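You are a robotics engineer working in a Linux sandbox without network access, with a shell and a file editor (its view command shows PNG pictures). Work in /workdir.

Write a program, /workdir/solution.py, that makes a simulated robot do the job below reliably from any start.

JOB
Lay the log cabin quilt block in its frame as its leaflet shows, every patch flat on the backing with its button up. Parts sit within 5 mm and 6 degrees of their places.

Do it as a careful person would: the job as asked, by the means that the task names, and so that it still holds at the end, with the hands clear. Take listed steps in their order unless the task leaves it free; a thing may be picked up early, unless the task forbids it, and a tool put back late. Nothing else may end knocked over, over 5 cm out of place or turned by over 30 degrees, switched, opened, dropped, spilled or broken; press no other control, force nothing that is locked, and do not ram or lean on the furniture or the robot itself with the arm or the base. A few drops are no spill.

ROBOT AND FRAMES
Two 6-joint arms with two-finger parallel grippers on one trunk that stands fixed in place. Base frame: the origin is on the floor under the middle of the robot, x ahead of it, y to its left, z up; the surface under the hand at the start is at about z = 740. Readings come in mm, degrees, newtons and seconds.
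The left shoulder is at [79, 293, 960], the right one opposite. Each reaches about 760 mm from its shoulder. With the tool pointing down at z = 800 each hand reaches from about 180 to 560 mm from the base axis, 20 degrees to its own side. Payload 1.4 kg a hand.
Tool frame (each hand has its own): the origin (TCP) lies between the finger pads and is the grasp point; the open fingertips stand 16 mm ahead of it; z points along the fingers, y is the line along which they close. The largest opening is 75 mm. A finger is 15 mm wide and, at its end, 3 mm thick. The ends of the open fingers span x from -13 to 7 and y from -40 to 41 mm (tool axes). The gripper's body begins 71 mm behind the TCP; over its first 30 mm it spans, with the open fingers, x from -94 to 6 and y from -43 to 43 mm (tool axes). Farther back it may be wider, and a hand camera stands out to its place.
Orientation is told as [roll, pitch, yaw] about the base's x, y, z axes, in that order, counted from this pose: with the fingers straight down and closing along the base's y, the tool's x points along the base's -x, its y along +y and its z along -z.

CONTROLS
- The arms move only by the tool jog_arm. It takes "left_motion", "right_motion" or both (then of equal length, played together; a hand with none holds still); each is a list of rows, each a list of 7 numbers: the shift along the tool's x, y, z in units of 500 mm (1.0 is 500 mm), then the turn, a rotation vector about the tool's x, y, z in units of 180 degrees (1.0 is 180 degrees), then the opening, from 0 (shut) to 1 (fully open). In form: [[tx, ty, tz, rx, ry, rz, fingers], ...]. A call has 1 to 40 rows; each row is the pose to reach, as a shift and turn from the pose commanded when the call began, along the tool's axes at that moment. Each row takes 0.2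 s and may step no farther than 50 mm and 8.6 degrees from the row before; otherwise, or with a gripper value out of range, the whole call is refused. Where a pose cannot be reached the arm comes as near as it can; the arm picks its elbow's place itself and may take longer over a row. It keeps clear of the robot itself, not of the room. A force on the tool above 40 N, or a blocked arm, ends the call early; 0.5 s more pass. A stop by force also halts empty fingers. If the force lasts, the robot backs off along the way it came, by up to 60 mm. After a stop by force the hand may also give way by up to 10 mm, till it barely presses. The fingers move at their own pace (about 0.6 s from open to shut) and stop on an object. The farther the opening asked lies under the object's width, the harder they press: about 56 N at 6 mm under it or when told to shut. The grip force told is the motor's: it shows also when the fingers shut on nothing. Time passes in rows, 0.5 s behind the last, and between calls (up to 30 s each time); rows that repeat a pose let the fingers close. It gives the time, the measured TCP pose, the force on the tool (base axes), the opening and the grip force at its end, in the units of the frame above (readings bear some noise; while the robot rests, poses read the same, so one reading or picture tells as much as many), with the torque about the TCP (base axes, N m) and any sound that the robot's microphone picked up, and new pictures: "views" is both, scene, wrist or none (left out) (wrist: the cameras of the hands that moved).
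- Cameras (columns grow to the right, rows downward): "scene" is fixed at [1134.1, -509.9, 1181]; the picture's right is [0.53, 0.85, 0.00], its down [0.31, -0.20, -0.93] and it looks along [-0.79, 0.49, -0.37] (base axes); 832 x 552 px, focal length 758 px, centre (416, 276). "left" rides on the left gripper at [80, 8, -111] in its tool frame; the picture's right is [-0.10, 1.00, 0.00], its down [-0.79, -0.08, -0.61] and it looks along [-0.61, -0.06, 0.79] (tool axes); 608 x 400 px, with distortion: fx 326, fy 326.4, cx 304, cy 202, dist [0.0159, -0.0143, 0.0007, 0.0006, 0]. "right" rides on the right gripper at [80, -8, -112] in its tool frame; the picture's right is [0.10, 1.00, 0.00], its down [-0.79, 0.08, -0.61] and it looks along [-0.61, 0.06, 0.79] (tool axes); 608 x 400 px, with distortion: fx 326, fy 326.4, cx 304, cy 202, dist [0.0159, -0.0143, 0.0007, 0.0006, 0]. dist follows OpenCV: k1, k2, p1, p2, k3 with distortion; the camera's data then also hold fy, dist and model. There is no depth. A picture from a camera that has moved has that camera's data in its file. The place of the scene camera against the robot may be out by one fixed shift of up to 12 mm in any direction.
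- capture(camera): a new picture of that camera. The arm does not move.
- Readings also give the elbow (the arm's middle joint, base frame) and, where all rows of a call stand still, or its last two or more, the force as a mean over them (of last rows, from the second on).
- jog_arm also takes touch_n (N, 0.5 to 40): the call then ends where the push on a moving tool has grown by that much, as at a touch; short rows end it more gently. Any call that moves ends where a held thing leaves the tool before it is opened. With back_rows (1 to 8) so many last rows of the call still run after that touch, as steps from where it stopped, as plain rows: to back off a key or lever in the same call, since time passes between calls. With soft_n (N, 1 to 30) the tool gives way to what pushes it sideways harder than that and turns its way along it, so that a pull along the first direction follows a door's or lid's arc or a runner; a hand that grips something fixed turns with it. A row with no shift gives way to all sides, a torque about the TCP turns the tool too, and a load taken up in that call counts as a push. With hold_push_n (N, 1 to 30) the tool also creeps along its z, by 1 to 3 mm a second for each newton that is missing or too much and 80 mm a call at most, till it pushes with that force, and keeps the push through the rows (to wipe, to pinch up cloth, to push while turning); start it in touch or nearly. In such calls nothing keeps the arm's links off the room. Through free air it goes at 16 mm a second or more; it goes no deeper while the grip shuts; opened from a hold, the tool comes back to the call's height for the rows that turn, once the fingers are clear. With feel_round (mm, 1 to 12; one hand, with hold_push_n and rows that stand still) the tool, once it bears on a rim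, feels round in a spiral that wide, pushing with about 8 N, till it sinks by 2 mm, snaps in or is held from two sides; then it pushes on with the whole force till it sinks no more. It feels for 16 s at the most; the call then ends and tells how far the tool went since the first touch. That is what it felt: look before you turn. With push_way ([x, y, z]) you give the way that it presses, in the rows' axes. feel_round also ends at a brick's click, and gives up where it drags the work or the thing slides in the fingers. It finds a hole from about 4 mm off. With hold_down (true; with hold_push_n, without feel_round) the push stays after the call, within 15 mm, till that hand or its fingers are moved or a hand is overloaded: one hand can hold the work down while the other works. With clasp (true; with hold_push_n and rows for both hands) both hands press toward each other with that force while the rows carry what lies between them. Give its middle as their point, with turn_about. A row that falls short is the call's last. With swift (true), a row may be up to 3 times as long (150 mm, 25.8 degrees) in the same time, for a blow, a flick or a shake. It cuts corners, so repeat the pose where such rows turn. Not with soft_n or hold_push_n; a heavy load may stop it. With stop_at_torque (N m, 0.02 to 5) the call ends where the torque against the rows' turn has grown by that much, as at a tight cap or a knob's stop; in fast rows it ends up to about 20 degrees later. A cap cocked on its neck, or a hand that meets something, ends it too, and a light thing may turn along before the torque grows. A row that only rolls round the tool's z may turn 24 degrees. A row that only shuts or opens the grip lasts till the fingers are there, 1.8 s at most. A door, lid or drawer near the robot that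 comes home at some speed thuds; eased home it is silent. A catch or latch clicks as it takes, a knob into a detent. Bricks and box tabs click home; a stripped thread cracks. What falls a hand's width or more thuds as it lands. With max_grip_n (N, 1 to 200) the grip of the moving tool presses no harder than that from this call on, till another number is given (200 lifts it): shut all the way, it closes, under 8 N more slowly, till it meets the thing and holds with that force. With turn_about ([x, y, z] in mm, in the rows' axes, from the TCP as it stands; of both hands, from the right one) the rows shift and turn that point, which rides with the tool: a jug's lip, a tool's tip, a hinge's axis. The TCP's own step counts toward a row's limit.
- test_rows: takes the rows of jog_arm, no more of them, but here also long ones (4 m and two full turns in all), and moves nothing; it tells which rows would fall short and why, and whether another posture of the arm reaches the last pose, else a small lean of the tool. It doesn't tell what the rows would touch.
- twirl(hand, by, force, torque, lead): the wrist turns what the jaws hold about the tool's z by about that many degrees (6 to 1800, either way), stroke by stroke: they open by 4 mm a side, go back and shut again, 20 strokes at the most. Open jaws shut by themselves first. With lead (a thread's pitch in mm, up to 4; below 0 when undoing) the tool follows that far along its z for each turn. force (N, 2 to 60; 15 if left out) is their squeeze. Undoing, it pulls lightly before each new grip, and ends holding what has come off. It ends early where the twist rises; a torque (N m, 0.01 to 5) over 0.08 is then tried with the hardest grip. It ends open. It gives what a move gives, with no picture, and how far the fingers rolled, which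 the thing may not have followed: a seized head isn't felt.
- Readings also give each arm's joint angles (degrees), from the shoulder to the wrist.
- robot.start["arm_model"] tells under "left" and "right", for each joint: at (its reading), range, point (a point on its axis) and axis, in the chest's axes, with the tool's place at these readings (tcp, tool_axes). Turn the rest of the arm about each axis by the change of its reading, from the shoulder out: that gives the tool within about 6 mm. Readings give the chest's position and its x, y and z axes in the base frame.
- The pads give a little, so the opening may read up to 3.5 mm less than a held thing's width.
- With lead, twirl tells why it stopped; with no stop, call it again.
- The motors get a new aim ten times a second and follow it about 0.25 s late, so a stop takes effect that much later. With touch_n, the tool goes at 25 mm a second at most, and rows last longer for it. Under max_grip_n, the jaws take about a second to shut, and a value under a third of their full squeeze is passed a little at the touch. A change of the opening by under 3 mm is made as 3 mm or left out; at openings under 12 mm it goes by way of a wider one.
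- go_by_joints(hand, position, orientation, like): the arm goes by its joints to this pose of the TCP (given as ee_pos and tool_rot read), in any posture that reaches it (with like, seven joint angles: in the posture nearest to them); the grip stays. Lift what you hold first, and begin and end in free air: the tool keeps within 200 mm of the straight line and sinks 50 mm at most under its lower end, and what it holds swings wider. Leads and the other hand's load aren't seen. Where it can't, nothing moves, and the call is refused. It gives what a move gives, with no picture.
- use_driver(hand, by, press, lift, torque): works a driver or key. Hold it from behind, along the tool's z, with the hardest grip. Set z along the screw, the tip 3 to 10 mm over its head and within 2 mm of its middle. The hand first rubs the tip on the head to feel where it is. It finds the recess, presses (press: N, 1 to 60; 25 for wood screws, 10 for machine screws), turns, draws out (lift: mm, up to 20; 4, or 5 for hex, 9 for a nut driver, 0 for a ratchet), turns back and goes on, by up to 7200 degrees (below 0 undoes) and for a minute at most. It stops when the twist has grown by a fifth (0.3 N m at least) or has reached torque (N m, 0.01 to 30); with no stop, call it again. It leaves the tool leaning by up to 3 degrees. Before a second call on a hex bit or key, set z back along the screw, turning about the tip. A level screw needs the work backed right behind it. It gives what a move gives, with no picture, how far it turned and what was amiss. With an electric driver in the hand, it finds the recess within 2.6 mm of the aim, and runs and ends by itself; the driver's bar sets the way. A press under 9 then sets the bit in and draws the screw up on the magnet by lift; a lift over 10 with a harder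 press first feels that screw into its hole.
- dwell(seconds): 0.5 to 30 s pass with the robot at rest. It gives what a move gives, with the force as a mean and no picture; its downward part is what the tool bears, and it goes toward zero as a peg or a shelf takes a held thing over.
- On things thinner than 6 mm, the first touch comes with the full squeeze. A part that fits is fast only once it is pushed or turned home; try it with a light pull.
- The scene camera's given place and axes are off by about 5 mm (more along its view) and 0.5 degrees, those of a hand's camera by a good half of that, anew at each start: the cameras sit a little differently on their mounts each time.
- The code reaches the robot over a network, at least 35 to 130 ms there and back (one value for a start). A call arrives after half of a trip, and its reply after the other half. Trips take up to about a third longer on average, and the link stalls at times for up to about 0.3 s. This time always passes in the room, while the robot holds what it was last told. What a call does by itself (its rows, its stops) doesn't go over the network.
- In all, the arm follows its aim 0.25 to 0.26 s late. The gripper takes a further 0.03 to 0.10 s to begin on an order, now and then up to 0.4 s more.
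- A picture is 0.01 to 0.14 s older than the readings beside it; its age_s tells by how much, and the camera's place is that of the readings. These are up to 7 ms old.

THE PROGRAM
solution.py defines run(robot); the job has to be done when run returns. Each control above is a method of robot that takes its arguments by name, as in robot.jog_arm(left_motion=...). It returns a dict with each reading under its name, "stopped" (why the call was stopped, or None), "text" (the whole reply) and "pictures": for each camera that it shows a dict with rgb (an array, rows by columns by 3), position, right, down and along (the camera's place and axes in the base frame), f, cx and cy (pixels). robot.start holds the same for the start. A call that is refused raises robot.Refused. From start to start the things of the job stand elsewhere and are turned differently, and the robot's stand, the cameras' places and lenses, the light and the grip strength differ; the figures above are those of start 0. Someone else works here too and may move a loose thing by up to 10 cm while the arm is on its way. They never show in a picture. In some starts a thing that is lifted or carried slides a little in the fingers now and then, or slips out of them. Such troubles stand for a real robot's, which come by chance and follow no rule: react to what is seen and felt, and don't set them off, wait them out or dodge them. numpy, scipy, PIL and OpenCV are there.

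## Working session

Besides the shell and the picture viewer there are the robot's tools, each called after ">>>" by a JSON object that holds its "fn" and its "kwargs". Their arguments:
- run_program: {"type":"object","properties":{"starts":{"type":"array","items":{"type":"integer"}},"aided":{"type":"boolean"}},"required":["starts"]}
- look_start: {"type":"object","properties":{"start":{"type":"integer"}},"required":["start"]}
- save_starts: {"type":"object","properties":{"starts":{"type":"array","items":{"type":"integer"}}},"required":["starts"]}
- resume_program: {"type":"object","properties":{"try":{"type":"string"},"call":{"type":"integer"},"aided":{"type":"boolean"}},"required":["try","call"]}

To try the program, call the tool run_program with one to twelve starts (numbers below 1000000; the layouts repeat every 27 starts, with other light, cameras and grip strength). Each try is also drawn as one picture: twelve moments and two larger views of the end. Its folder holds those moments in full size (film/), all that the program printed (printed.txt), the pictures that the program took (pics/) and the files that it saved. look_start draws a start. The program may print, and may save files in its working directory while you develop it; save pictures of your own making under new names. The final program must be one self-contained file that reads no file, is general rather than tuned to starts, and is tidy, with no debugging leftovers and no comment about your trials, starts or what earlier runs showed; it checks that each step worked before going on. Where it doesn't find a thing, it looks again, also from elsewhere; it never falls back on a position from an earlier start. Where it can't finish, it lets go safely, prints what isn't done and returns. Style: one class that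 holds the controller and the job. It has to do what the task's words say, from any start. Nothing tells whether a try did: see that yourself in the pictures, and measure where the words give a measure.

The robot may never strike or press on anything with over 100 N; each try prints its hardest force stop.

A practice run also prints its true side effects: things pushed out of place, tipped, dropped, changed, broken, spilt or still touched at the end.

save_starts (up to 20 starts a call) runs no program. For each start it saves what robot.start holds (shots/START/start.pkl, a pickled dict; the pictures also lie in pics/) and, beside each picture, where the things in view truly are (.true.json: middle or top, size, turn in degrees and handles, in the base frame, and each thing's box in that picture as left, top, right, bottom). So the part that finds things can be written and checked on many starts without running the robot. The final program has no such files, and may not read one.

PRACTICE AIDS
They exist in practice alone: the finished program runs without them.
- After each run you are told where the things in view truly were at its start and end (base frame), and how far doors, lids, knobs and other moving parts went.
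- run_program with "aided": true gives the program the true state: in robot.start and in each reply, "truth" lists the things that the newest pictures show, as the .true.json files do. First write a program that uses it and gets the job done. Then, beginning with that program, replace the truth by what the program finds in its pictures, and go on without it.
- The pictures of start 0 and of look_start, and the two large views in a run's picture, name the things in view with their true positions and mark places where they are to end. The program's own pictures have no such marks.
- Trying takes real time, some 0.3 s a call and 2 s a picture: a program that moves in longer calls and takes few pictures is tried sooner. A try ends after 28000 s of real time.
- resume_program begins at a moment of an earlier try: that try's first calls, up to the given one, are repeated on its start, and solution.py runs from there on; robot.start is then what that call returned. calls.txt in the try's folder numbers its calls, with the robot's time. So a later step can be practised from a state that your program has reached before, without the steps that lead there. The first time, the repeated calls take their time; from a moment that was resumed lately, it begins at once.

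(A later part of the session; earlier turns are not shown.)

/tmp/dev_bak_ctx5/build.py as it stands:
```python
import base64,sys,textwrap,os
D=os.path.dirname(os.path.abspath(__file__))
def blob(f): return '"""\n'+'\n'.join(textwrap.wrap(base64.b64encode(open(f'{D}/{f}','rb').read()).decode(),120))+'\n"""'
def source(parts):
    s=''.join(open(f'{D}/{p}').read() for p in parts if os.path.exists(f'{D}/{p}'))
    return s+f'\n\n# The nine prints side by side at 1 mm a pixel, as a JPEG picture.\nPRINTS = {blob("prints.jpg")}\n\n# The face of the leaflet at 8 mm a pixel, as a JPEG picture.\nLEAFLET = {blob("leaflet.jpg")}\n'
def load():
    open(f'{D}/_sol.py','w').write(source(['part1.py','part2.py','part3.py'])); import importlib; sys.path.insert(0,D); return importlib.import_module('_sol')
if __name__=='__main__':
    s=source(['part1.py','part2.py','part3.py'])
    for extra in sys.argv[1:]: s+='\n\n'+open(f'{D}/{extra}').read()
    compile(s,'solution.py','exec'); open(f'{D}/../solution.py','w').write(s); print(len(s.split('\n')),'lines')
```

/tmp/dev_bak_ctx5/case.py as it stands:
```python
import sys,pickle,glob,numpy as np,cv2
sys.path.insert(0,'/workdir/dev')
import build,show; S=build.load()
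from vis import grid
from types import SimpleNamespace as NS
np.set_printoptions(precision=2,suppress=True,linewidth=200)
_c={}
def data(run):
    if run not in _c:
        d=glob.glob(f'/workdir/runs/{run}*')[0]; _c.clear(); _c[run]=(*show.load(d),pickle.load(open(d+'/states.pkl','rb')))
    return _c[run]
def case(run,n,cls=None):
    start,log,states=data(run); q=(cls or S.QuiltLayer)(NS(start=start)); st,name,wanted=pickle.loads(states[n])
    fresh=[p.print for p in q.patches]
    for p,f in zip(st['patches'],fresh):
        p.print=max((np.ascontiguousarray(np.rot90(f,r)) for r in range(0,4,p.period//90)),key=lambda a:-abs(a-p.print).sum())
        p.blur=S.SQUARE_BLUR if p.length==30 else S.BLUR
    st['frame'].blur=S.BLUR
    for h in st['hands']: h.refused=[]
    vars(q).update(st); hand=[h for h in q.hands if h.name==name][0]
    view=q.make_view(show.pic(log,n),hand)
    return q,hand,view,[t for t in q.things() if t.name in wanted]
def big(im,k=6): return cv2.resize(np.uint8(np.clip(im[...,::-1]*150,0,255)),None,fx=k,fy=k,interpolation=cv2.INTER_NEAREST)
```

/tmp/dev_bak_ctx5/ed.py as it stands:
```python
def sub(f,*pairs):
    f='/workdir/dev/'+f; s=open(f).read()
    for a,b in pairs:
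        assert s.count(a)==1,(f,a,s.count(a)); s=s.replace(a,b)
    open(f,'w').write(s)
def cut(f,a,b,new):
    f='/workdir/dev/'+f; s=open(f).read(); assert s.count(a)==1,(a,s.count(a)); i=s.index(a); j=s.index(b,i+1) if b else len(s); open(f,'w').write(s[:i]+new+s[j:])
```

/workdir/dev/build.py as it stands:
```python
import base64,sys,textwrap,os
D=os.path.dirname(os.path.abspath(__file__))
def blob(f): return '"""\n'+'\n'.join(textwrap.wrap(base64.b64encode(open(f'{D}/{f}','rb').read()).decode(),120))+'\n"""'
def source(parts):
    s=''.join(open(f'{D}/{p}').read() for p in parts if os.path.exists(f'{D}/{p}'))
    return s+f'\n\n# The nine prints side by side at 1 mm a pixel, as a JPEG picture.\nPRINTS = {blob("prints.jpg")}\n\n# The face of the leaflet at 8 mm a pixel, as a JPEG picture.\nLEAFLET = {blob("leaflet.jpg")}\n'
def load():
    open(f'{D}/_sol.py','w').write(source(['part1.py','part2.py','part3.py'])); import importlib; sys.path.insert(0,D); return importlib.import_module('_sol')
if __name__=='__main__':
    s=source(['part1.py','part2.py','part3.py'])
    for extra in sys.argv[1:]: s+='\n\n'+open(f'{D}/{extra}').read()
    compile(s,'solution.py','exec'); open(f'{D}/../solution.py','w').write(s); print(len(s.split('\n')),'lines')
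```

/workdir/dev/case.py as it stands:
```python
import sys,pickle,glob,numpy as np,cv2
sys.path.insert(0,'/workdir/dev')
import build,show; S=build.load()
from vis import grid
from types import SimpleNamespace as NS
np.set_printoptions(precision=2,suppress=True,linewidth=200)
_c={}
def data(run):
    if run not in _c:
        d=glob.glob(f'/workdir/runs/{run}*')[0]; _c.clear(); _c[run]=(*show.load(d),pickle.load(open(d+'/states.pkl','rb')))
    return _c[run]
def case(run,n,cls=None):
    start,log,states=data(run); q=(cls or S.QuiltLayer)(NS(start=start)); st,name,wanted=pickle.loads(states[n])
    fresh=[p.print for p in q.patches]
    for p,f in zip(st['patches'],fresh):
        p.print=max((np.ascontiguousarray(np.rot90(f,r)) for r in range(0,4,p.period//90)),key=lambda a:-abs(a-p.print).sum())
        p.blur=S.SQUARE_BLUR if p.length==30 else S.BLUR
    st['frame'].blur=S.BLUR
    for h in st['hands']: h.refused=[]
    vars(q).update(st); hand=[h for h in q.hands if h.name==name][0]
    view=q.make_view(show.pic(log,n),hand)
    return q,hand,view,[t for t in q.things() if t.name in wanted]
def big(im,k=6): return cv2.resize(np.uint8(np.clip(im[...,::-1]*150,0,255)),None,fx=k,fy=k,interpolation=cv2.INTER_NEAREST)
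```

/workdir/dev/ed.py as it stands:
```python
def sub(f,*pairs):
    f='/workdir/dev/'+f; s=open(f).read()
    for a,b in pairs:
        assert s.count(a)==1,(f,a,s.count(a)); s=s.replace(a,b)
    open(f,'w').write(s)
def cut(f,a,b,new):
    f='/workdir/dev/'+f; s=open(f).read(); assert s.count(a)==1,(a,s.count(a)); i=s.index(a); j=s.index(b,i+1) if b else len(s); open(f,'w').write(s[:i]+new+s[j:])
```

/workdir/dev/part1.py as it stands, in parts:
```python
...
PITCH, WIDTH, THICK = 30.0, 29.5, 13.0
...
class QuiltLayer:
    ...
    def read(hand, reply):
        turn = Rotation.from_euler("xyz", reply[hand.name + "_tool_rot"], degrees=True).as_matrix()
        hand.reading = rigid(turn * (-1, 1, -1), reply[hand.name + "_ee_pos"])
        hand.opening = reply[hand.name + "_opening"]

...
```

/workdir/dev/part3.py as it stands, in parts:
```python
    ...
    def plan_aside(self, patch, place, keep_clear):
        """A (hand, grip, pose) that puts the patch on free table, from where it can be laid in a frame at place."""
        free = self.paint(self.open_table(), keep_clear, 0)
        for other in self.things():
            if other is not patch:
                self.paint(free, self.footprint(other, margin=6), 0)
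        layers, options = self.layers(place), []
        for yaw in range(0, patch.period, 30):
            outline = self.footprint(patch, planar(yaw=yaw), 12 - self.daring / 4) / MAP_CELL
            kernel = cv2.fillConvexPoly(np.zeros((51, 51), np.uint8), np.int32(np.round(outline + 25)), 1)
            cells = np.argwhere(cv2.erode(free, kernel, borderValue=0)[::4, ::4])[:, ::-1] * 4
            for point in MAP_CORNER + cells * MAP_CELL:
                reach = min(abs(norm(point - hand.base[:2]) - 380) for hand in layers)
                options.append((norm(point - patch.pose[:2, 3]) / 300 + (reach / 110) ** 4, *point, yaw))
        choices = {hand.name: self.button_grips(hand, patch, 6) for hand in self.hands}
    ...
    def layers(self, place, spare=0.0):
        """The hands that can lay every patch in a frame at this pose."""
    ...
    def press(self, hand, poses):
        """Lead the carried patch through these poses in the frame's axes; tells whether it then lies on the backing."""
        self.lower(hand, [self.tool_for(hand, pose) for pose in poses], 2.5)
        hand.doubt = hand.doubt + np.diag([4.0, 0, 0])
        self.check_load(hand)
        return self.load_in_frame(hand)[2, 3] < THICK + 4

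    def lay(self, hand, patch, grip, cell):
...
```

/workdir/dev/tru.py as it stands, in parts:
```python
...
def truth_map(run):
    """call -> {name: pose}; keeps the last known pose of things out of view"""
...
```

>>> {"fn": "run_program", "kwargs": {"starts": [11,19,20,21,22,24,25,26,3,4], "aided": true}}

```text
start 11: the program ran to its end; ended at 710 s after 320 calls; force stops 0; side effects: none; picture: runs/022_start11/film.png
truly, at the start (base frame, mm): quilt block frame middle [709.0, -20.0, 749.0], turned 111.0 degrees; square patch middle [683.0, 152.0, 753.0], turned 153.0 degrees; square patch middle [304.0, -172.0, 753.0], turned -132.0 degrees; strip patch middle [344.0, -33.0, 753.0], turned -127.0 degrees; strip patch middle [416.0, -187.0, 753.0], turned 89.0 degrees; strip patch middle [325.0, 62.0, 753.0], turned 65.0 degrees; strip patch middle [515.0, 19.0, 753.0], turned -64.0 degrees; strip patch middle [428.0, 3.0, 753.0], turned -3.0 degrees; strip patch middle [319.0, 197.0, 753.0], turned -33.0 degrees; strip patch middle [472.0, 113.0, 753.0], turned -96.0 degrees; quilt block leaflet middle [629.0, 294.0, 873.0], turned 3.0 degrees
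truly, at the end (base frame, mm): quilt block frame middle [449.0, -196.0, 749.0], turned 125.0 degrees; square patch middle [449.0, -196.0, 761.0], turned 125.0 degrees; square patch middle [432.0, -171.0, 761.0], turned 125.0 degrees; strip patch middle [465.0, -166.0, 761.0], turned -145.0 degrees; strip patch middle [478.0, -211.0, 761.0], turned 124.0 degrees; strip patch middle [424.0, -212.0, 761.0], turned 35.0 degrees; strip patch middle [415.0, -146.0, 761.0], turned -56.0 degrees; strip patch middle [489.0, -149.0, 761.0], turned 34.0 degrees; strip patch middle [495.0, -236.0, 761.0], turned -55.0 degrees; strip patch middle [399.0, -229.0, 761.0], turned -145.0 degrees; quilt block leaflet middle [629.0, 294.0, 873.0], turned 3.0 degrees
Trying again: the red is out of this grip's reach.
The block is laid.
320 calls 668 s

start 19: the program ran to its end; ended at 625 s after 280 calls; force stops 0; side effects: none; picture: runs/022_start19/film.png
truly, at the start (base frame, mm): quilt block frame middle [678.0, 121.0, 749.0], turned -94.0 degrees; square patch middle [285.0, -126.0, 753.0], turned 80.0 degrees; square patch middle [457.0, 60.0, 753.0], turned -176.0 degrees; strip patch middle [339.0, 38.0, 753.0], turned -94.0 degrees; strip patch middle [336.0, 165.0, 753.0], turned -8.0 degrees; strip patch middle [258.0, 257.0, 753.0], turned 1.0 degrees; strip patch middle [259.0, 9.0, 753.0], turned -159.0 degrees; strip patch middle [434.0, -53.0, 753.0], turned -161.0 degrees; strip patch middle [403.0, 156.0, 753.0], turned -18.0 degrees; strip patch middle [584.0, -140.0, 753.0], turned 176.0 degrees; quilt block leaflet middle [557.0, 373.0, 873.0], turned -1.0 degrees
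truly, at the end (base frame, mm): quilt block frame middle [469.0, 119.0, 749.0], turned -125.0 degrees; square patch middle [469.0, 120.0, 761.0], turned 54.0 degrees; square patch middle [445.0, 137.0, 761.0], turned 144.0 degrees; strip patch middle [474.0, 152.0, 761.0], turned -126.0 degrees; strip patch middle [502.0, 115.0, 761.0], turned -36.0 degrees; strip patch middle [451.0, 96.0, 761.0], turned 54.0 degrees; strip patch middle [420.0, 155.0, 761.0], turned 144.0 degrees; strip patch middle [491.0, 177.0, 761.0], turned -126.0 degrees; strip patch middle [526.0, 98.0, 761.0], turned -36.0 degrees; strip patch middle [434.0, 72.0, 761.0], turned -126.0 degrees; quilt block leaflet middle [557.0, 373.0, 873.0], turned -1.0 degrees
Trying again: the green was not where expected.
The block is laid.
280 calls 643 s

start 20: the program ran to its end; ended at 575 s after 246 calls; force stops 0; side effects: none; picture: runs/022_start20/film.png
truly, at the start (base frame, mm): quilt block frame middle [691.0, -58.0, 749.0], turned 84.0 degrees; square patch middle [303.0, -232.0, 753.0], turned 60.0 degrees; square patch middle [251.0, 183.0, 753.0], turned -45.0 degrees; strip patch middle [358.0, -96.0, 753.0], turned -79.0 degrees; strip patch middle [353.0, 77.0, 753.0], turned -103.0 degrees; strip patch middle [489.0, 38.0, 753.0], turned -30.0 degrees; strip patch middle [512.0, -85.0, 753.0], turned 3.0 degrees; strip patch middle [490.0, -222.0, 753.0], turned 165.0 degrees; strip patch middle [420.0, 57.0, 753.0], turned -2.0 degrees; strip patch middle [245.0, -9.0, 753.0], turned -5.0 degrees; quilt block leaflet middle [533.0, 277.0, 873.0], turned -1.0 degrees
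truly, at the end (base frame, mm): quilt block frame middle [501.0, -181.0, 749.0], turned 84.0 degrees; square patch middle [501.0, -181.0, 761.0], turned 84.0 degrees; square patch middle [504.0, -151.0, 761.0], turned -6.0 degrees; strip patch middle [532.0, -169.0, 761.0], turned -6.0 degrees; strip patch middle [513.0, -212.0, 761.0], turned -96.0 degrees; strip patch middle [472.0, -177.0, 761.0], turned -6.0 degrees; strip patch middle [508.0, -121.0, 761.0], turned -96.0 degrees; strip patch middle [562.0, -172.0, 761.0], turned -6.0 degrees; strip patch middle [510.0, -242.0, 761.0], turned -96.0 degrees; strip patch middle [442.0, -175.0, 761.0], turned -6.0 degrees; quilt block leaflet middle [533.0, 277.0, 873.0], turned -1.0 degrees
The block is laid.
246 calls 583 s

start 21: the program ran to its end; ended at 655 s after 282 calls; force stops 0; side effects: none; picture: runs/022_start21/film.png
truly, at the start (base frame, mm): quilt block frame middle [698.0, -84.0, 749.0], turned 78.0 degrees; square patch middle [597.0, 86.0, 753.0], turned -180.0 degrees; square patch middle [426.0, 112.0, 753.0], turned -102.0 degrees; strip patch middle [494.0, -200.0, 753.0], turned 148.0 degrees; strip patch middle [299.0, -13.0, 753.0], turned 112.0 degrees; strip patch middle [360.0, -130.0, 753.0], turned -67.0 degrees; strip patch middle [436.0, 10.0, 753.0], turned 38.0 degrees; strip patch middle [407.0, -300.0, 753.0], turned 73.0 degrees; strip patch middle [277.0, 144.0, 753.0], turned -26.0 degrees; strip patch middle [520.0, -44.0, 753.0], turned 10.0 degrees; quilt block leaflet middle [545.0, 274.0, 873.0], turned 0.0 degrees
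truly, at the end (base frame, mm): quilt block frame middle [507.0, -177.0, 749.0], turned 78.0 degrees; square patch middle [507.0, -177.0, 761.0], turned -102.0 degrees; square patch middle [478.0, -171.0, 761.0], turned -102.0 degrees; strip patch middle [499.0, -145.0, 761.0], turned 78.0 degrees; strip patch middle [539.0, -168.0, 761.0], turned 168.0 degrees; strip patch middle [501.0, -206.0, 761.0], turned 78.0 degrees; strip patch middle [448.0, -164.0, 761.0], turned -12.0 degrees; strip patch middle [505.0, -115.0, 761.0], turned -102.0 degrees; strip patch middle [569.0, -174.0, 761.0], turned 168.0 degrees; strip patch middle [494.0, -235.0, 761.0], turned -102.0 degrees; quilt block leaflet middle [545.0, 274.0, 873.0], turned 0.0 degrees
Trying again: the white patch does not go into its place.
The block is laid.
282 calls 626 s

start 22: the program ran to its end; ended at 616 s after 270 calls; force stops 0; side effects: none; picture: runs/022_start22/film.png
truly, at the start (base frame, mm): quilt block frame middle [664.0, 56.0, 749.0], turned -76.0 degrees; square patch middle [411.0, -146.0, 753.0], turned 42.0 degrees; square patch middle [389.0, -206.0, 753.0], turned -168.0 degrees; strip patch middle [465.0, -24.0, 753.0], turned 97.0 degrees; strip patch middle [237.0, 41.0, 753.0], turned 59.0 degrees; strip patch middle [582.0, -114.0, 753.0], turned 130.0 degrees; strip patch middle [349.0, 135.0, 753.0], turned -38.0 degrees; strip patch middle [370.0, 6.0, 753.0], turned -22.0 degrees; strip patch middle [443.0, 121.0, 753.0], turned 0.0 degrees; strip patch middle [501.0, 105.0, 753.0], turned 0.0 degrees; quilt block leaflet middle [579.0, 318.0, 873.0], turned 0.0 degrees
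truly, at the end (base frame, mm): quilt block frame middle [417.0, -9.0, 749.0], turned -80.0 degrees; square patch middle [417.0, -9.0, 761.0], turned -170.0 degrees; square patch middle [412.0, 20.0, 761.0], turned -80.0 degrees; strip patch middle [444.0, 11.0, 761.0], turned -170.0 degrees; strip patch middle [437.0, -35.0, 761.0], turned 100.0 degrees; strip patch middle [388.0, -14.0, 761.0], turned -170.0 degrees; strip patch middle [407.0, 50.0, 761.0], turned -80.0 degrees; strip patch middle [473.0, 17.0, 761.0], turned 10.0 degrees; strip patch middle [443.0, -66.0, 761.0], turned 100.0 degrees; strip patch middle [358.0, -20.0, 761.0], turned -170.0 degrees; quilt block leaflet middle [579.0, 318.0, 873.0], turned 0.0 degrees
The block is laid.
270 calls 606 s

start 24: the program ran to its end; ended at 681 s after 298 calls; force stops 0; side effects: none; picture: runs/022_start24/film.png
truly, at the start (base frame, mm): quilt block frame middle [652.0, 3.0, 749.0], turned 7.0 degrees; square patch middle [627.0, -139.0, 753.0], turned -11.0 degrees; square patch middle [260.0, 105.0, 753.0], turned 33.0 degrees; strip patch middle [343.0, -70.0, 753.0], turned -84.0 degrees; strip patch middle [265.0, -25.0, 753.0], turned 13.0 degrees; strip patch middle [416.0, -207.0, 753.0], turned -163.0 degrees; strip patch middle [548.0, -184.0, 753.0], turned -91.0 degrees; strip patch middle [410.0, -75.0, 753.0], turned -180.0 degrees; strip patch middle [416.0, 67.0, 753.0], turned 10.0 degrees; strip patch middle [514.0, 26.0, 753.0], turned 5.0 degrees; quilt block leaflet middle [568.0, 258.0, 873.0], turned -3.0 degrees
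truly, at the end (base frame, mm): quilt block frame middle [408.0, -267.0, 749.0], turned 6.0 degrees; square patch middle [408.0, -267.0, 761.0], turned -174.0 degrees; square patch middle [405.0, -237.0, 761.0], turned 6.0 degrees; strip patch middle [436.0, -248.0, 761.0], turned -174.0 degrees; strip patch middle [426.0, -294.0, 761.0], turned -84.0 degrees; strip patch middle [379.0, -269.0, 761.0], turned -174.0 degrees; strip patch middle [402.0, -207.0, 761.0], turned -84.0 degrees; strip patch middle [466.0, -245.0, 761.0], turned -174.0 degrees; strip patch middle [430.0, -324.0, 761.0], turned -84.0 degrees; strip patch middle [347.0, -274.0, 761.0], turned -174.0 degrees; quilt block leaflet middle [568.0, 258.0, 873.0], turned -3.0 degrees
Trying again: the purple was not where expected.
The block is laid.
298 calls 664 s

start 25: the program ran to its end; ended at 726 s after 313 calls; force stops 0; side effects: none; picture: runs/022_start25/film.png
truly, at the start (base frame, mm): quilt block frame middle [658.0, -38.0, 749.0], turned 172.0 degrees; square patch middle [498.0, -161.0, 753.0], turned 146.0 degrees; square patch middle [244.0, -105.0, 753.0], turned 133.0 degrees; strip patch middle [593.0, -196.0, 753.0], turned 144.0 degrees; strip patch middle [437.0, -49.0, 753.0], turned 127.0 degrees; strip patch middle [400.0, -268.0, 753.0], turned -146.0 degrees; strip patch middle [293.0, 92.0, 753.0], turned 62.0 degrees; strip patch middle [329.0, -34.0, 753.0], turned -12.0 degrees; strip patch middle [187.0, 137.0, 753.0], turned 178.0 degrees; strip patch middle [473.0, 79.0, 753.0], turned -146.0 degrees; quilt block leaflet middle [525.0, 275.0, 873.0], turned 1.0 degrees
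truly, at the end (base frame, mm): quilt block frame middle [356.0, 15.0, 749.0], turned 171.0 degrees; square patch middle [355.0, 15.0, 761.0], turned 170.0 degrees; square patch middle [326.0, 20.0, 761.0], turned 80.0 degrees; strip patch middle [345.0, 46.0, 761.0], turned -100.0 degrees; strip patch middle [387.0, 25.0, 761.0], turned 170.0 degrees; strip patch middle [351.0, -14.0, 761.0], turned -100.0 degrees; strip patch middle [296.0, 25.0, 761.0], turned -10.0 degrees; strip patch middle [350.0, 76.0, 761.0], turned 80.0 degrees; strip patch middle [417.0, 20.0, 761.0], turned 171.0 degrees; strip patch middle [346.0, -44.0, 761.0], turned -99.0 degrees; quilt block leaflet middle [525.0, 275.0, 873.0], turned 1.0 degrees
The block is laid.
313 calls 706 s

start 26: the program ran to its end; ended at 529 s after 232 calls; force stops 0; side effects: none; picture: runs/022_start26/film.png
truly, at the start (base frame, mm): quilt block frame middle [670.0, -33.0, 749.0], turned -64.0 degrees; square patch middle [324.0, -75.0, 753.0], turned 1.0 degrees; square patch middle [282.0, 167.0, 753.0], turned -111.0 degrees; strip patch middle [344.0, 55.0, 753.0], turned 145.0 degrees; strip patch middle [257.0, 55.0, 753.0], turned 89.0 degrees; strip patch middle [416.0, -171.0, 753.0], turned -145.0 degrees; strip patch middle [509.0, -171.0, 753.0], turned 12.0 degrees; strip patch middle [406.0, -21.0, 753.0], turned 95.0 degrees; strip patch middle [450.0, 75.0, 753.0], turned 0.0 degrees; strip patch middle [508.0, 26.0, 753.0], turned 4.0 degrees; quilt block leaflet middle [541.0, 258.0, 873.0], turned -1.0 degrees
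truly, at the end (base frame, mm): quilt block frame middle [350.0, -262.0, 749.0], turned -64.0 degrees; square patch middle [347.0, -263.0, 761.0], turned 26.0 degrees; square patch middle [335.0, -236.0, 761.0], turned 116.0 degrees; strip patch middle [368.0, -237.0, 761.0], turned -154.0 degrees; strip patch middle [373.0, -283.0, 761.0], turned 116.0 degrees; strip patch middle [320.0, -276.0, 761.0], turned -154.0 degrees; strip patch middle [321.0, -209.0, 761.0], turned -64.0 degrees; strip patch middle [395.0, -223.0, 761.0], turned 26.0 degrees; strip patch middle [389.0, -309.0, 761.0], turned 116.0 degrees; strip patch middle [640.0, -294.0, 753.0], turned -30.0 degrees; quilt block leaflet middle [541.0, 258.0, 873.0], turned -1.0 degrees
er().set_aside(patch, *a)
                                ~~~~~~~~~~~~~~~~~^^^^^^^^^^^
  File "solution.py", line 1217, in set_aside
    hand, grip, pose = self.dare(f"move the {patch.name} patch aside", self.plan_aside, patch, place, keep_clear)
                       ~~~~~~~~~^^^^^^^^^^^^^^^^^^^^^^^^^^^^^^^^^^^^^^^^^^^^^^^^^^^^^^^^^^^^^^^^^^^^^^^^^^^^^^^^^
  File "solution.py", line 1142, in dare
    plan = planner(*arguments)
  File "solution.py", line 1061, in plan_aside
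    reach = min(abs(norm(point - hand.base[:2]) - 380) for hand in layers)
ValueError: min() iterable argument is empty

232 calls 549 s

start 3: the program ran to its end; ended at 199 s after 55 calls; force stops 0; side effects: none; picture: runs/022_start3/film.png
truly, at the start (base frame, mm): quilt block frame middle [645.0, -30.0, 749.0], turned -146.0 degrees; square patch middle [381.0, 4.0, 753.0], turned -107.0 degrees; square patch middle [198.0, 178.0, 753.0], turned 37.0 degrees; strip patch middle [354.0, -247.0, 753.0], turned -40.0 degrees; strip patch middle [267.0, 8.0, 753.0], turned 97.0 degrees; strip patch middle [357.0, 95.0, 753.0], turned -19.0 degrees; strip patch middle [259.0, 111.0, 753.0], turned -176.0 degrees; strip patch middle [456.0, 71.0, 753.0], turned -22.0 degrees; quilt block leaflet middle [423.0, -98.0, 897.0], turned -176.0 degrees
truly, at the end (base frame, mm): quilt block frame middle [645.0, -29.0, 749.0], turned -146.0 degrees; square patch middle [462.0, 244.0, 753.0], turned 41.0 degrees; square patch middle [186.0, 182.0, 753.0], turned 47.0 degrees; strip patch middle [354.0, -247.0, 753.0], turned -40.0 degrees; strip patch middle [380.0, 275.0, 753.0], turned 122.0 degrees; strip patch middle [429.0, 259.0, 753.0], turned -14.0 degrees; strip patch middle [475.0, -143.0, 753.0], turned -18.0 degrees; strip patch middle [254.0, 281.0, 753.0], turned -160.0 degrees; strip patch middle [366.0, -152.0, 753.0], turned -69.0 degrees; strip patch middle [498.0, 225.0, 753.0], turned -18.0 degrees; quilt block leaflet middle [460.0, 13.0, 887.0], turned -164.0 degrees
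Trying again: there is no way to draw the frame within reach.
Trying again: there is no way to draw the frame within reach.
Trying again: there is no way to draw the frame within reach.
Trying again: there is no way to draw the frame within reach.
Trying again: there is no way to draw the frame within reach.
Not done: there is no way to draw the frame within reach. Patches not in their places: red, yellow, white, teal, blue, pink, cream, green, purple.
55 calls 226 s

start 4: the program ran to its end; ended at 216 s after 91 calls; force stops 0; side effects: none; picture: runs/022_start4/film.png
truly, at the start (base frame, mm): quilt block frame middle [740.0, 128.0, 749.0], turned 69.0 degrees; square patch middle [529.0, -16.0, 753.0], turned 97.0 degrees; square patch middle [362.0, 137.0, 753.0], turned -66.0 degrees; strip patch middle [365.0, 224.0, 753.0], turned 13.0 degrees; strip patch middle [312.0, 59.0, 753.0], turned -10.0 degrees; strip patch middle [473.0, 137.0, 753.0], turned -7.0 degrees; strip patch middle [724.0, -93.0, 753.0], turned 58.0 degrees; strip patch middle [433.0, 17.0, 753.0], turned 97.0 degrees; strip patch middle [377.0, -154.0, 753.0], turned -6.0 degrees; strip patch middle [539.0, 136.0, 753.0], turned 176.0 degrees; quilt block leaflet middle [595.0, 374.0, 873.0], turned 0.0 degrees
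truly, at the end (base frame, mm): quilt block frame middle [740.0, 128.0, 749.0], turned 69.0 degrees; square patch middle [373.0, 39.0, 753.0], turned 28.0 degrees; square patch middle [362.0, 137.0, 753.0], turned -66.0 degrees; strip patch middle [365.0, 224.0, 753.0], turned 13.0 degrees; strip patch middle [312.0, 59.0, 753.0], turned -10.0 degrees; strip patch middle [473.0, 137.0, 753.0], turned -7.0 degrees; strip patch middle [724.0, -93.0, 753.0], turned 58.0 degrees; strip patch middle [300.0, 194.0, 753.0], turned 176.0 degrees; strip patch middle [293.0, -77.0, 753.0], turned -2.0 degrees; strip patch middle [296.0, 342.0, 753.0], turned -4.0 degrees; quilt block leaflet middle [595.0, 374.0, 873.0], turned 0.0 degrees
Trying again: the red was not where expected.
Trying again: there is no way to move the pink patch aside.
Trying again: there is no way to draw the frame within reach.
Trying again: there is no way to draw the frame within reach.
Trying again: there is no way to draw the frame within reach.
Not done: there is no way to draw the frame within reach. Patches not in their places: red, yellow, white, teal, blue, pink, cream, green, purple.
91 calls 248 s
```

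View /workdir/runs/022_start3/film.png

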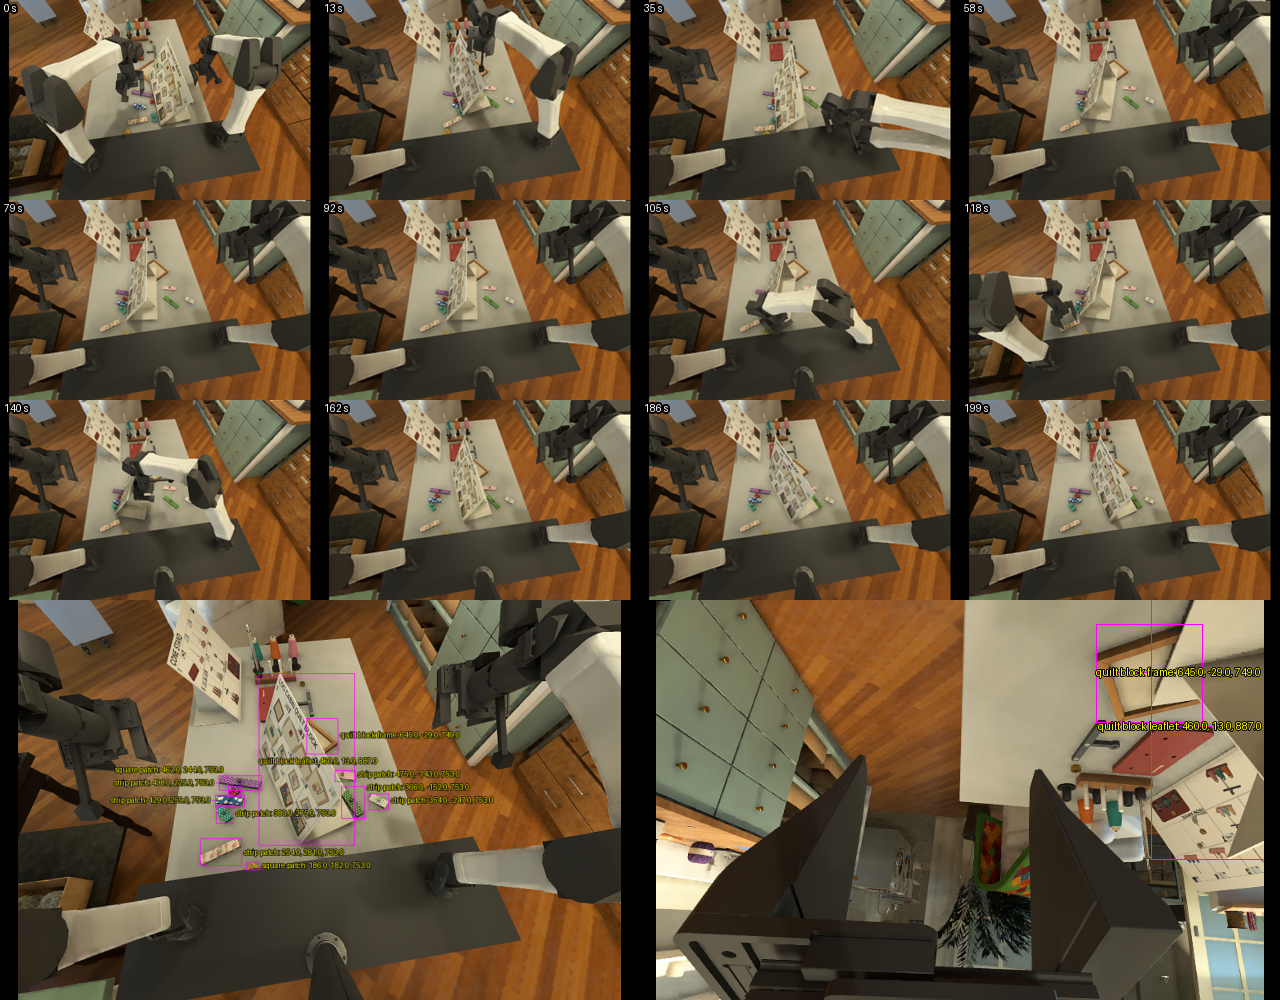

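```bash
cd /workdir && cut -c1-190 runs/022_start3/trace.txt | head -60
```

```text
13 look r [ 381 -359  934] e[ 0.6  1.  -0.3] op75.0 wh,pi,gr,fr 19.9s
13 look r [ 244 -369  921] e[ 1.1  1.  -0.5] op75.0 ye 7.9s
13 look r [ 128 -180  914] e[ 1.1  1.  -0.5] op75.0  8.3s
13 look r [231 -26 904] e[1.7 1.  0.6] op75.0 gr 7.1s
20 look l [236 224 882] e[0.7 0.3 2.5] op75.0 cr 2.8s
20 look l [354 153 895] e[0.6 1.1 2.3] op75.0 re,te,bl 6.1s
20 look l [471 110 914] e[0.6 1.1 2.3] op75.0  2.4s
23 look l [  76 -163  905] e[0.6 1.1 2.3] op75.0  0.2s
26 look r [ 104 -161  895] e[1.7 1.  0.6] op75.0  0.2s
28 look r [236  49 854] e[1.7 1.  0.6] op75.0  0.6s
32 look l [237 251 834] e[-0.9  0.9  2.5] op75.0 cr 0.4s
35 look r [ 341 -367  888] e[1.1 1.1 0.5] op75.0 wh 0.6s
37 look r [ 339 -335  913] e[1.  1.2 0.2] op75.0 wh 0.2s
42 look l [353  79 854] e[-0.9  0.9  2.5] op74.8  1.1s
44 look l [362 244 830] e[-0.9  0.9  2.5] op75.0  2.1s
47 look r [ 460 -358  888] e[0.8 1.2 0.4] op75.0 wh 0.9s
49 look r [ 485 -332  918] e[0.8 1.2 0.4] op75.0  0.2s
53 look l [451  79 867] e[0.5 1.9 2.7] op74.8 pu purple@[-43.2 130.8 121. ] 1.1s
53 MAP [('fr', 672, -37, 31), ('re', 424, 185, 126), ('ye', 532, -404, 89), ('wh', 360, -240, 47), ('te', 342, 200, 42), ('bl', 389, 193, 77), ('pi', 489, -133, 73), ('cr', 250, 277, -68), (
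53 FAIL RuntimeError: there is no way to draw the frame within reach ['bring_frame', 'plan_place', 'plan_place']
53 RECOVER
53 FAIL RuntimeError: there is no way to draw the frame within reach ['bring_frame', 'plan_place', 'plan_place']
53 RECOVER
53 FAIL RuntimeError: there is no way to draw the frame within reach ['bring_frame', 'plan_place', 'plan_place']
53 RECOVER
53 FAIL RuntimeError: there is no way to draw the frame within reach ['bring_frame', 'plan_place', 'plan_place']
53 RECOVER
53 FAIL RuntimeError: there is no way to draw the frame within reach ['bring_frame', 'plan_place', 'plan_place']
53 RECOVER
53 FAIL RuntimeError: there is no way to draw the frame within reach ['bring_frame', 'plan_place', 'plan_place']
53 RECOVER
```

```bash
cd /workdir && cat dev/sum.sh dev/tr.sh; for s in 11 21 26; do echo == $s; grep -E 'PLACE|ASIDE|FAIL' runs/022_start$s/trace.txt | cut -c1-150 | tr '\n' ';'; echo; done; grep -n -A22 'LAY white' runs/022_start21/trace.txt | cut -c1-170 | head -40
```

```text
#!/bin/bash
# usage: sum.sh RUN  -> per-start events
for d in /workdir/runs/$1_start*; do r=$(basename $d); echo "== $r presses $(grep -c PRESS $d/trace.txt): $(grep -E 'ASIDE|FAIL|PLACE|Error|EVENT' $d/trace.txt | sed -E "s/RuntimeError: //; s/ASIDE /A:/; s/PLACE (\[[^]]*\]).*/P\1/; s/'//g; s/set_aside, set_aside/aside/; s/lay, lay/lay/" | tr '\n' ';' | cut -c1-${W:-420})"; done
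#!/bin/bash
# usage: tr.sh RUN [grep-pattern] [from] [to]
cat /workdir/runs/$1*/trace.txt | awk -v a=${3:-0} -v b=${4:-99999} '($1+0>=a && $1+0<=b)' | grep -E "${2:-.}" | sed 's/look //; s/ [0-9.]*s$//; s/  */ /g; s/\[ /[/g' | cut -c1-${W:-170}
== 11
22 PLACE [ 450. -195.] 36.44621469282641;22 ASIDE teal;37 ASIDE yellow;51 ASIDE pink;67 ASIDE cream;99 ASIDE red;102 FAIL RuntimeError: the red is out of this grip's reach ['set_aside', 'set_aside', 'pick', 'approach'];102 ASIDE red;244 ASIDE green;280 ASIDE purple;
== 21
22 PLACE [ 510. -180.] 78.01673430376212;22 ASIDE white;37 ASIDE purple;64 ASIDE red;142 FAIL RuntimeError: the white patch does not go into its place ['lay', 'lay'];
== 26
22 PLACE [ 360. -255.] 26.142715560414437;22 ASIDE blue;37 ASIDE pink;51 ASIDE purple;232 ASIDE purple;232 FAIL ValueError: min() iterable argument is empty ['set_aside', 'set_aside', 'dare', 'plan_aside'];    s.say("ASIDE", patch.name); super().set_aside(patch, *a);
53:117 LAY white right tilt 0 yaw -60
54-119 look r [362 -66 818] e[ 0.1 -1.6  3.2] op24.4 wh,bl,pi,fr white@[ 7.5  7.8 64.4] 0.8s
55-121 look r [359 -58 786] e[ 0.  -1.7  3.1] op24.4 wh,bl,pi white@[ 2.1  1.2 32.7] 0.2s
56-125 look r [355 -60 825] e[-0.5 -1.8  3.2] op12.3 wh,bl,pi held[ 2.1  1.1 16.4]  0.2s
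57-127 look r [ 499 -131  828] e[ 2.2 -1.   3.6] op12.3 wh,ye,fr held[ 2.1  1.2 16.4] cell[15.   1.8 49.9 -1.   0.8  1.6] 0.4s
58-129 look r [ 498 -139  796] e[ 1.9 -0.5  3.7] op12.3 wh,ye,fr held[ 2.1  1.2 16.6] cell[ 5.7  0.6 17.8 -0.5 -1.1  0.1] 0.2s
59-129 PRESS 3
60-131 look r [ 498 -142  782] e[ 3.1 -0.2  3.8] op12.8 wh,ye,fr held[ 2.1  1.4 16.8] cell[ 3.5  0.5  4.1 -2.  -0.6 -0.1] 0.2s
61-134 look r [ 497 -140  795] e[2.1 0.  3.9] op12.3 wh,ye,fr held[ 2.   1.2 16.8] cell[ 4.1  0.5 16.6 -0.1 -0.4 -0.1] 0.2s
62-134 PRESS 3
63-136 look r [ 498 -141  783] e[3.4 0.3 3.9] op12.3 wh,fr held[ 2.   1.2 16.8] cell[ 3.9  0.5  4.6 -0.9 -0.   0. ] 0.2s
64-139 look r [ 498 -140  796] e[2.7 0.5 4. ] op12.3 wh,ye,fr held[ 2.1  1.2 16.8] cell[ 3.6 -0.5 18.2 -0.7 -0.6 -0.1] 0.2s
65-139 PRESS 3
66-141 look r [ 498 -142  783] e[3.4 0.7 4.1] op12.3 wh,fr held[ 2.   1.2 16.9] cell[ 3.6 -0.3  5.2 -1.1  0.   0.1] 0.5s
67-142 FAIL RuntimeError: the white patch does not go into its place ['lay', 'lay']
68-142 RECOVER
69-144 look r [357 -59 816] e[-0.1 -1.1  3.7] op12.3 wh,bl,pi held[ 2.1  1.1 16.5]  0.5s
70-149 look r [ 454 -184  881] e[ 3.2 -1.1  3.1] op75.0 re,ye,pi,fr frame[ 506.9 -176.6] 77.6 0.8s
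71-149 block re[-2.1 -1.1 -0.9] ye[-2.1  0.8 -2.8]
72:149 LAY white right tilt 10 yaw 10
73-151 look r [356 -60 817] e[-0.5 -1.8  3.1] op24.0 wh,te,bl,pu,fr white@[ 4.2  1.8 64.1] 1.3s
74-153 look r [360 -56 787] e[-0.6 -1.7  3.1] op24.0 wh,te,bl white@[ 5.8  0.4 33. ] 0.2s
75-157 look r [355 -64 825] e[-0.6 -1.8  2.9] op12.1 wh,te,bl,pu,fr held[ 2.9 -1.4 19.3]  0.4s
76-159 look r [ 499 -129  826] e[ 1.5 -1.3  3.2] op12.1 wh,re,ye,fr held[ 3.6 -1.6 18.2] cell[10.1  3.7 46.4 -1.3 -1.2  1.1] 0.4s
77-161 look r [ 500 -135  796] e[ 0.9 -1.1  3.3] op12.1 wh,ye,fr held[ 3.8 -1.6 18. ] cell[ 4.1  1.3 16.9  0.3 -0.6 -0.2] 0.2s
78-161 PRESS 3
79-163 look r [ 500 -137  781] e[ 1.6 -1.1  3.3] op12.1 wh,ye,fr held[ 3.7 -1.6 18. ] cell[ 3.4  0.8  1.7 -0.8 -0.3 -0.3] 0.2s
80-167 look r [ 455 -178  881] e[ 2.1 -1.1  3. ] op74.8 re,ye,wh,pi,fr frame[ 508.6 -175.3] 77.5 0.6s
81-167 block re[-2.2 -1.1 -0.9] ye[-2.   0.8 -1.1] wh[ 3.6  0.2 -0.3]
82-167 LAY teal right tilt 5 yaw 40
83-169 look r [297   2 821] e[-1.4 -1.6  3.1] op24.2 te,pi teal@[-1.6  4.8 68.4] 0.7s
84-171 look r [290   1 787] e[-1.6 -1.7  2.9] op24.2 te,pi teal@[-2.6 -1.3 33.7] 0.4s
85-175 look r [290   0 824] e[-1.9 -1.6  2.9] op12.3 te,pi held[-1.  -1.  17.7]  0.4s
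86-177 look r [ 546 -170  827] e[ 1.6 -1.1  3.3] op12.3 te,re,ye,fr held[-1.5 -0.8 18.6] cell[-4.1 -7.7 47.4  0.5 -0.6 -0.1] 0.3s
87-179 look r [ 543 -165  798] e[ 1.3 -1.   3.4] op12.3 te,re,fr held[-1.6 -0.8 18.7] cell[-1.1 -5.  18.4  0.4 -0.5 -0.1] 0.3s
88-179 PRESS 3
89-181 look r [ 540 -163  781] e[ 1.7 -1.1  3.4] op12.3 te,re,fr held[-1.5 -0.8 18.7] cell[-1.  -2.1  1.4 -0.9 -0.1  0. ] 0.2s
90-185 look r [ 453 -174  881] e[ 2.  -1.1  3.1] op75.0 re,ye,wh,te,fr frame[ 507.9 -174.8] 77.6 0.6s
91-185 block re[-2.1 -1.2 -0.7] ye[-1.8  0.6 -1.6] wh[ 3.5  0.1 -0.4] te[-1.4 -2.8 -0.5]
92-185 LAY blue right tilt 0 yaw 110
```

```bash
cd /workdir/dev && python tru.py 022_start21 129 142; cat > t_z.py <<'EOF'
# measured height after pressing vs truth
from tru import *
import re,os
A=[]
for d in sorted(glob.glob(f'/workdir/runs/{sys.argv[1]}*')):
    run=os.path.basename(d); L=open(d+'/trace.txt').read().split('\n'); TM=truth_map(run); cur=None
    for a,b in zip(L,L[1:]):
        if ' LAY ' in a: cur=a.split()[2][:2]
        if 'PRESS' in a and 'cell[' in b:
            n=int(b.split()[0]); v=np.array(re.search(r'cell\[([^]]*)\]',b).group(1).split(),float)
            if n in TM: A.append((run[4:],n,cur,v[2],TM[n][cur][2,3]-761,v[3],v[4]))
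for lo,hi in((-1,0.6),(0.6,2.5),(2.5,30)):
    B=[a for a in A if lo<a[4]<=hi]; print(lo,hi,len(B),np.percentile([a[3] for a in B],[0,10,50,90,97,100]) if B else '')
print([ (a[0],a[1],a[2],float(a[3]),round(float(a[4]),1)) for a in A if (a[3]>3.2 or a[4]>1.5)])
EOF
python t_z.py 022
```

```text
129 re[-0.8 -1.2 0. ] ye[1.8 0. -2. ] wh[3.1 2.3 0. 14. ]
131 re[-0.8 -1.2 0. ] ye[1.8 0. -1. ] wh[1.2 1.9 -1. 1. ]
134 re[-2.9 -0.6 -1. ] ye[-2.5 1.2 -1. ] wh[1.2 1.9 -1. 12. ]
136 re[-2.9 -0.6 -1. ] ye[-2.5 1.2 -1. ] wh[1. 2.8 0. 1. ]
139 re[-2.9 -0.6 -1. ] ye[-2.5 1.2 -1. ] wh[1.2 1.9 0. 14. ]
141 re[-2.9 -0.6 -1. ] ye[-2.5 1.2 -1. ] wh[1.2 1.9 0. 1. ]
-1 0.6 61 [-1.1  -0.2   1.    2.4   2.86  3.4 ]
0.6 2.5 14 [-0.1   0.16  1.1   4.45  4.97  5.2 ]
2.5 30 5 [ 8.8   8.84  9.2  10.58 10.66 10.7 ]
[('start19', 205, 'pi', 10.7, 10.0), ('start19', 207, 'pi', 10.4, 10.0), ('start19', 233, 'cr', 8.8, 9.0), ('start20', 131, 'wh', 3.4, 0.0), ('start21', 131, 'wh', 4.1, 1.0), ('start21', 136, 'wh', 4.6, 1.0), ('start21', 141, 'wh', 5.2, 1.0), ('start25', 225, 'cr', 8.9, 9.0), ('start25', 227, 'cr', 9.2, 10.0)]
```

```bash
cd /workdir/dev && python - <<'EOF'
from ed import *
sub('part3.py',('layers, options = self.layers(place), []','layers, options = self.layers(place, 25), []'),('< THICK + 4\n','< THICK + 6.5\n'))
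EOF
cd .. && python dev/build.py drop.py
```

```text
1622 lines
```

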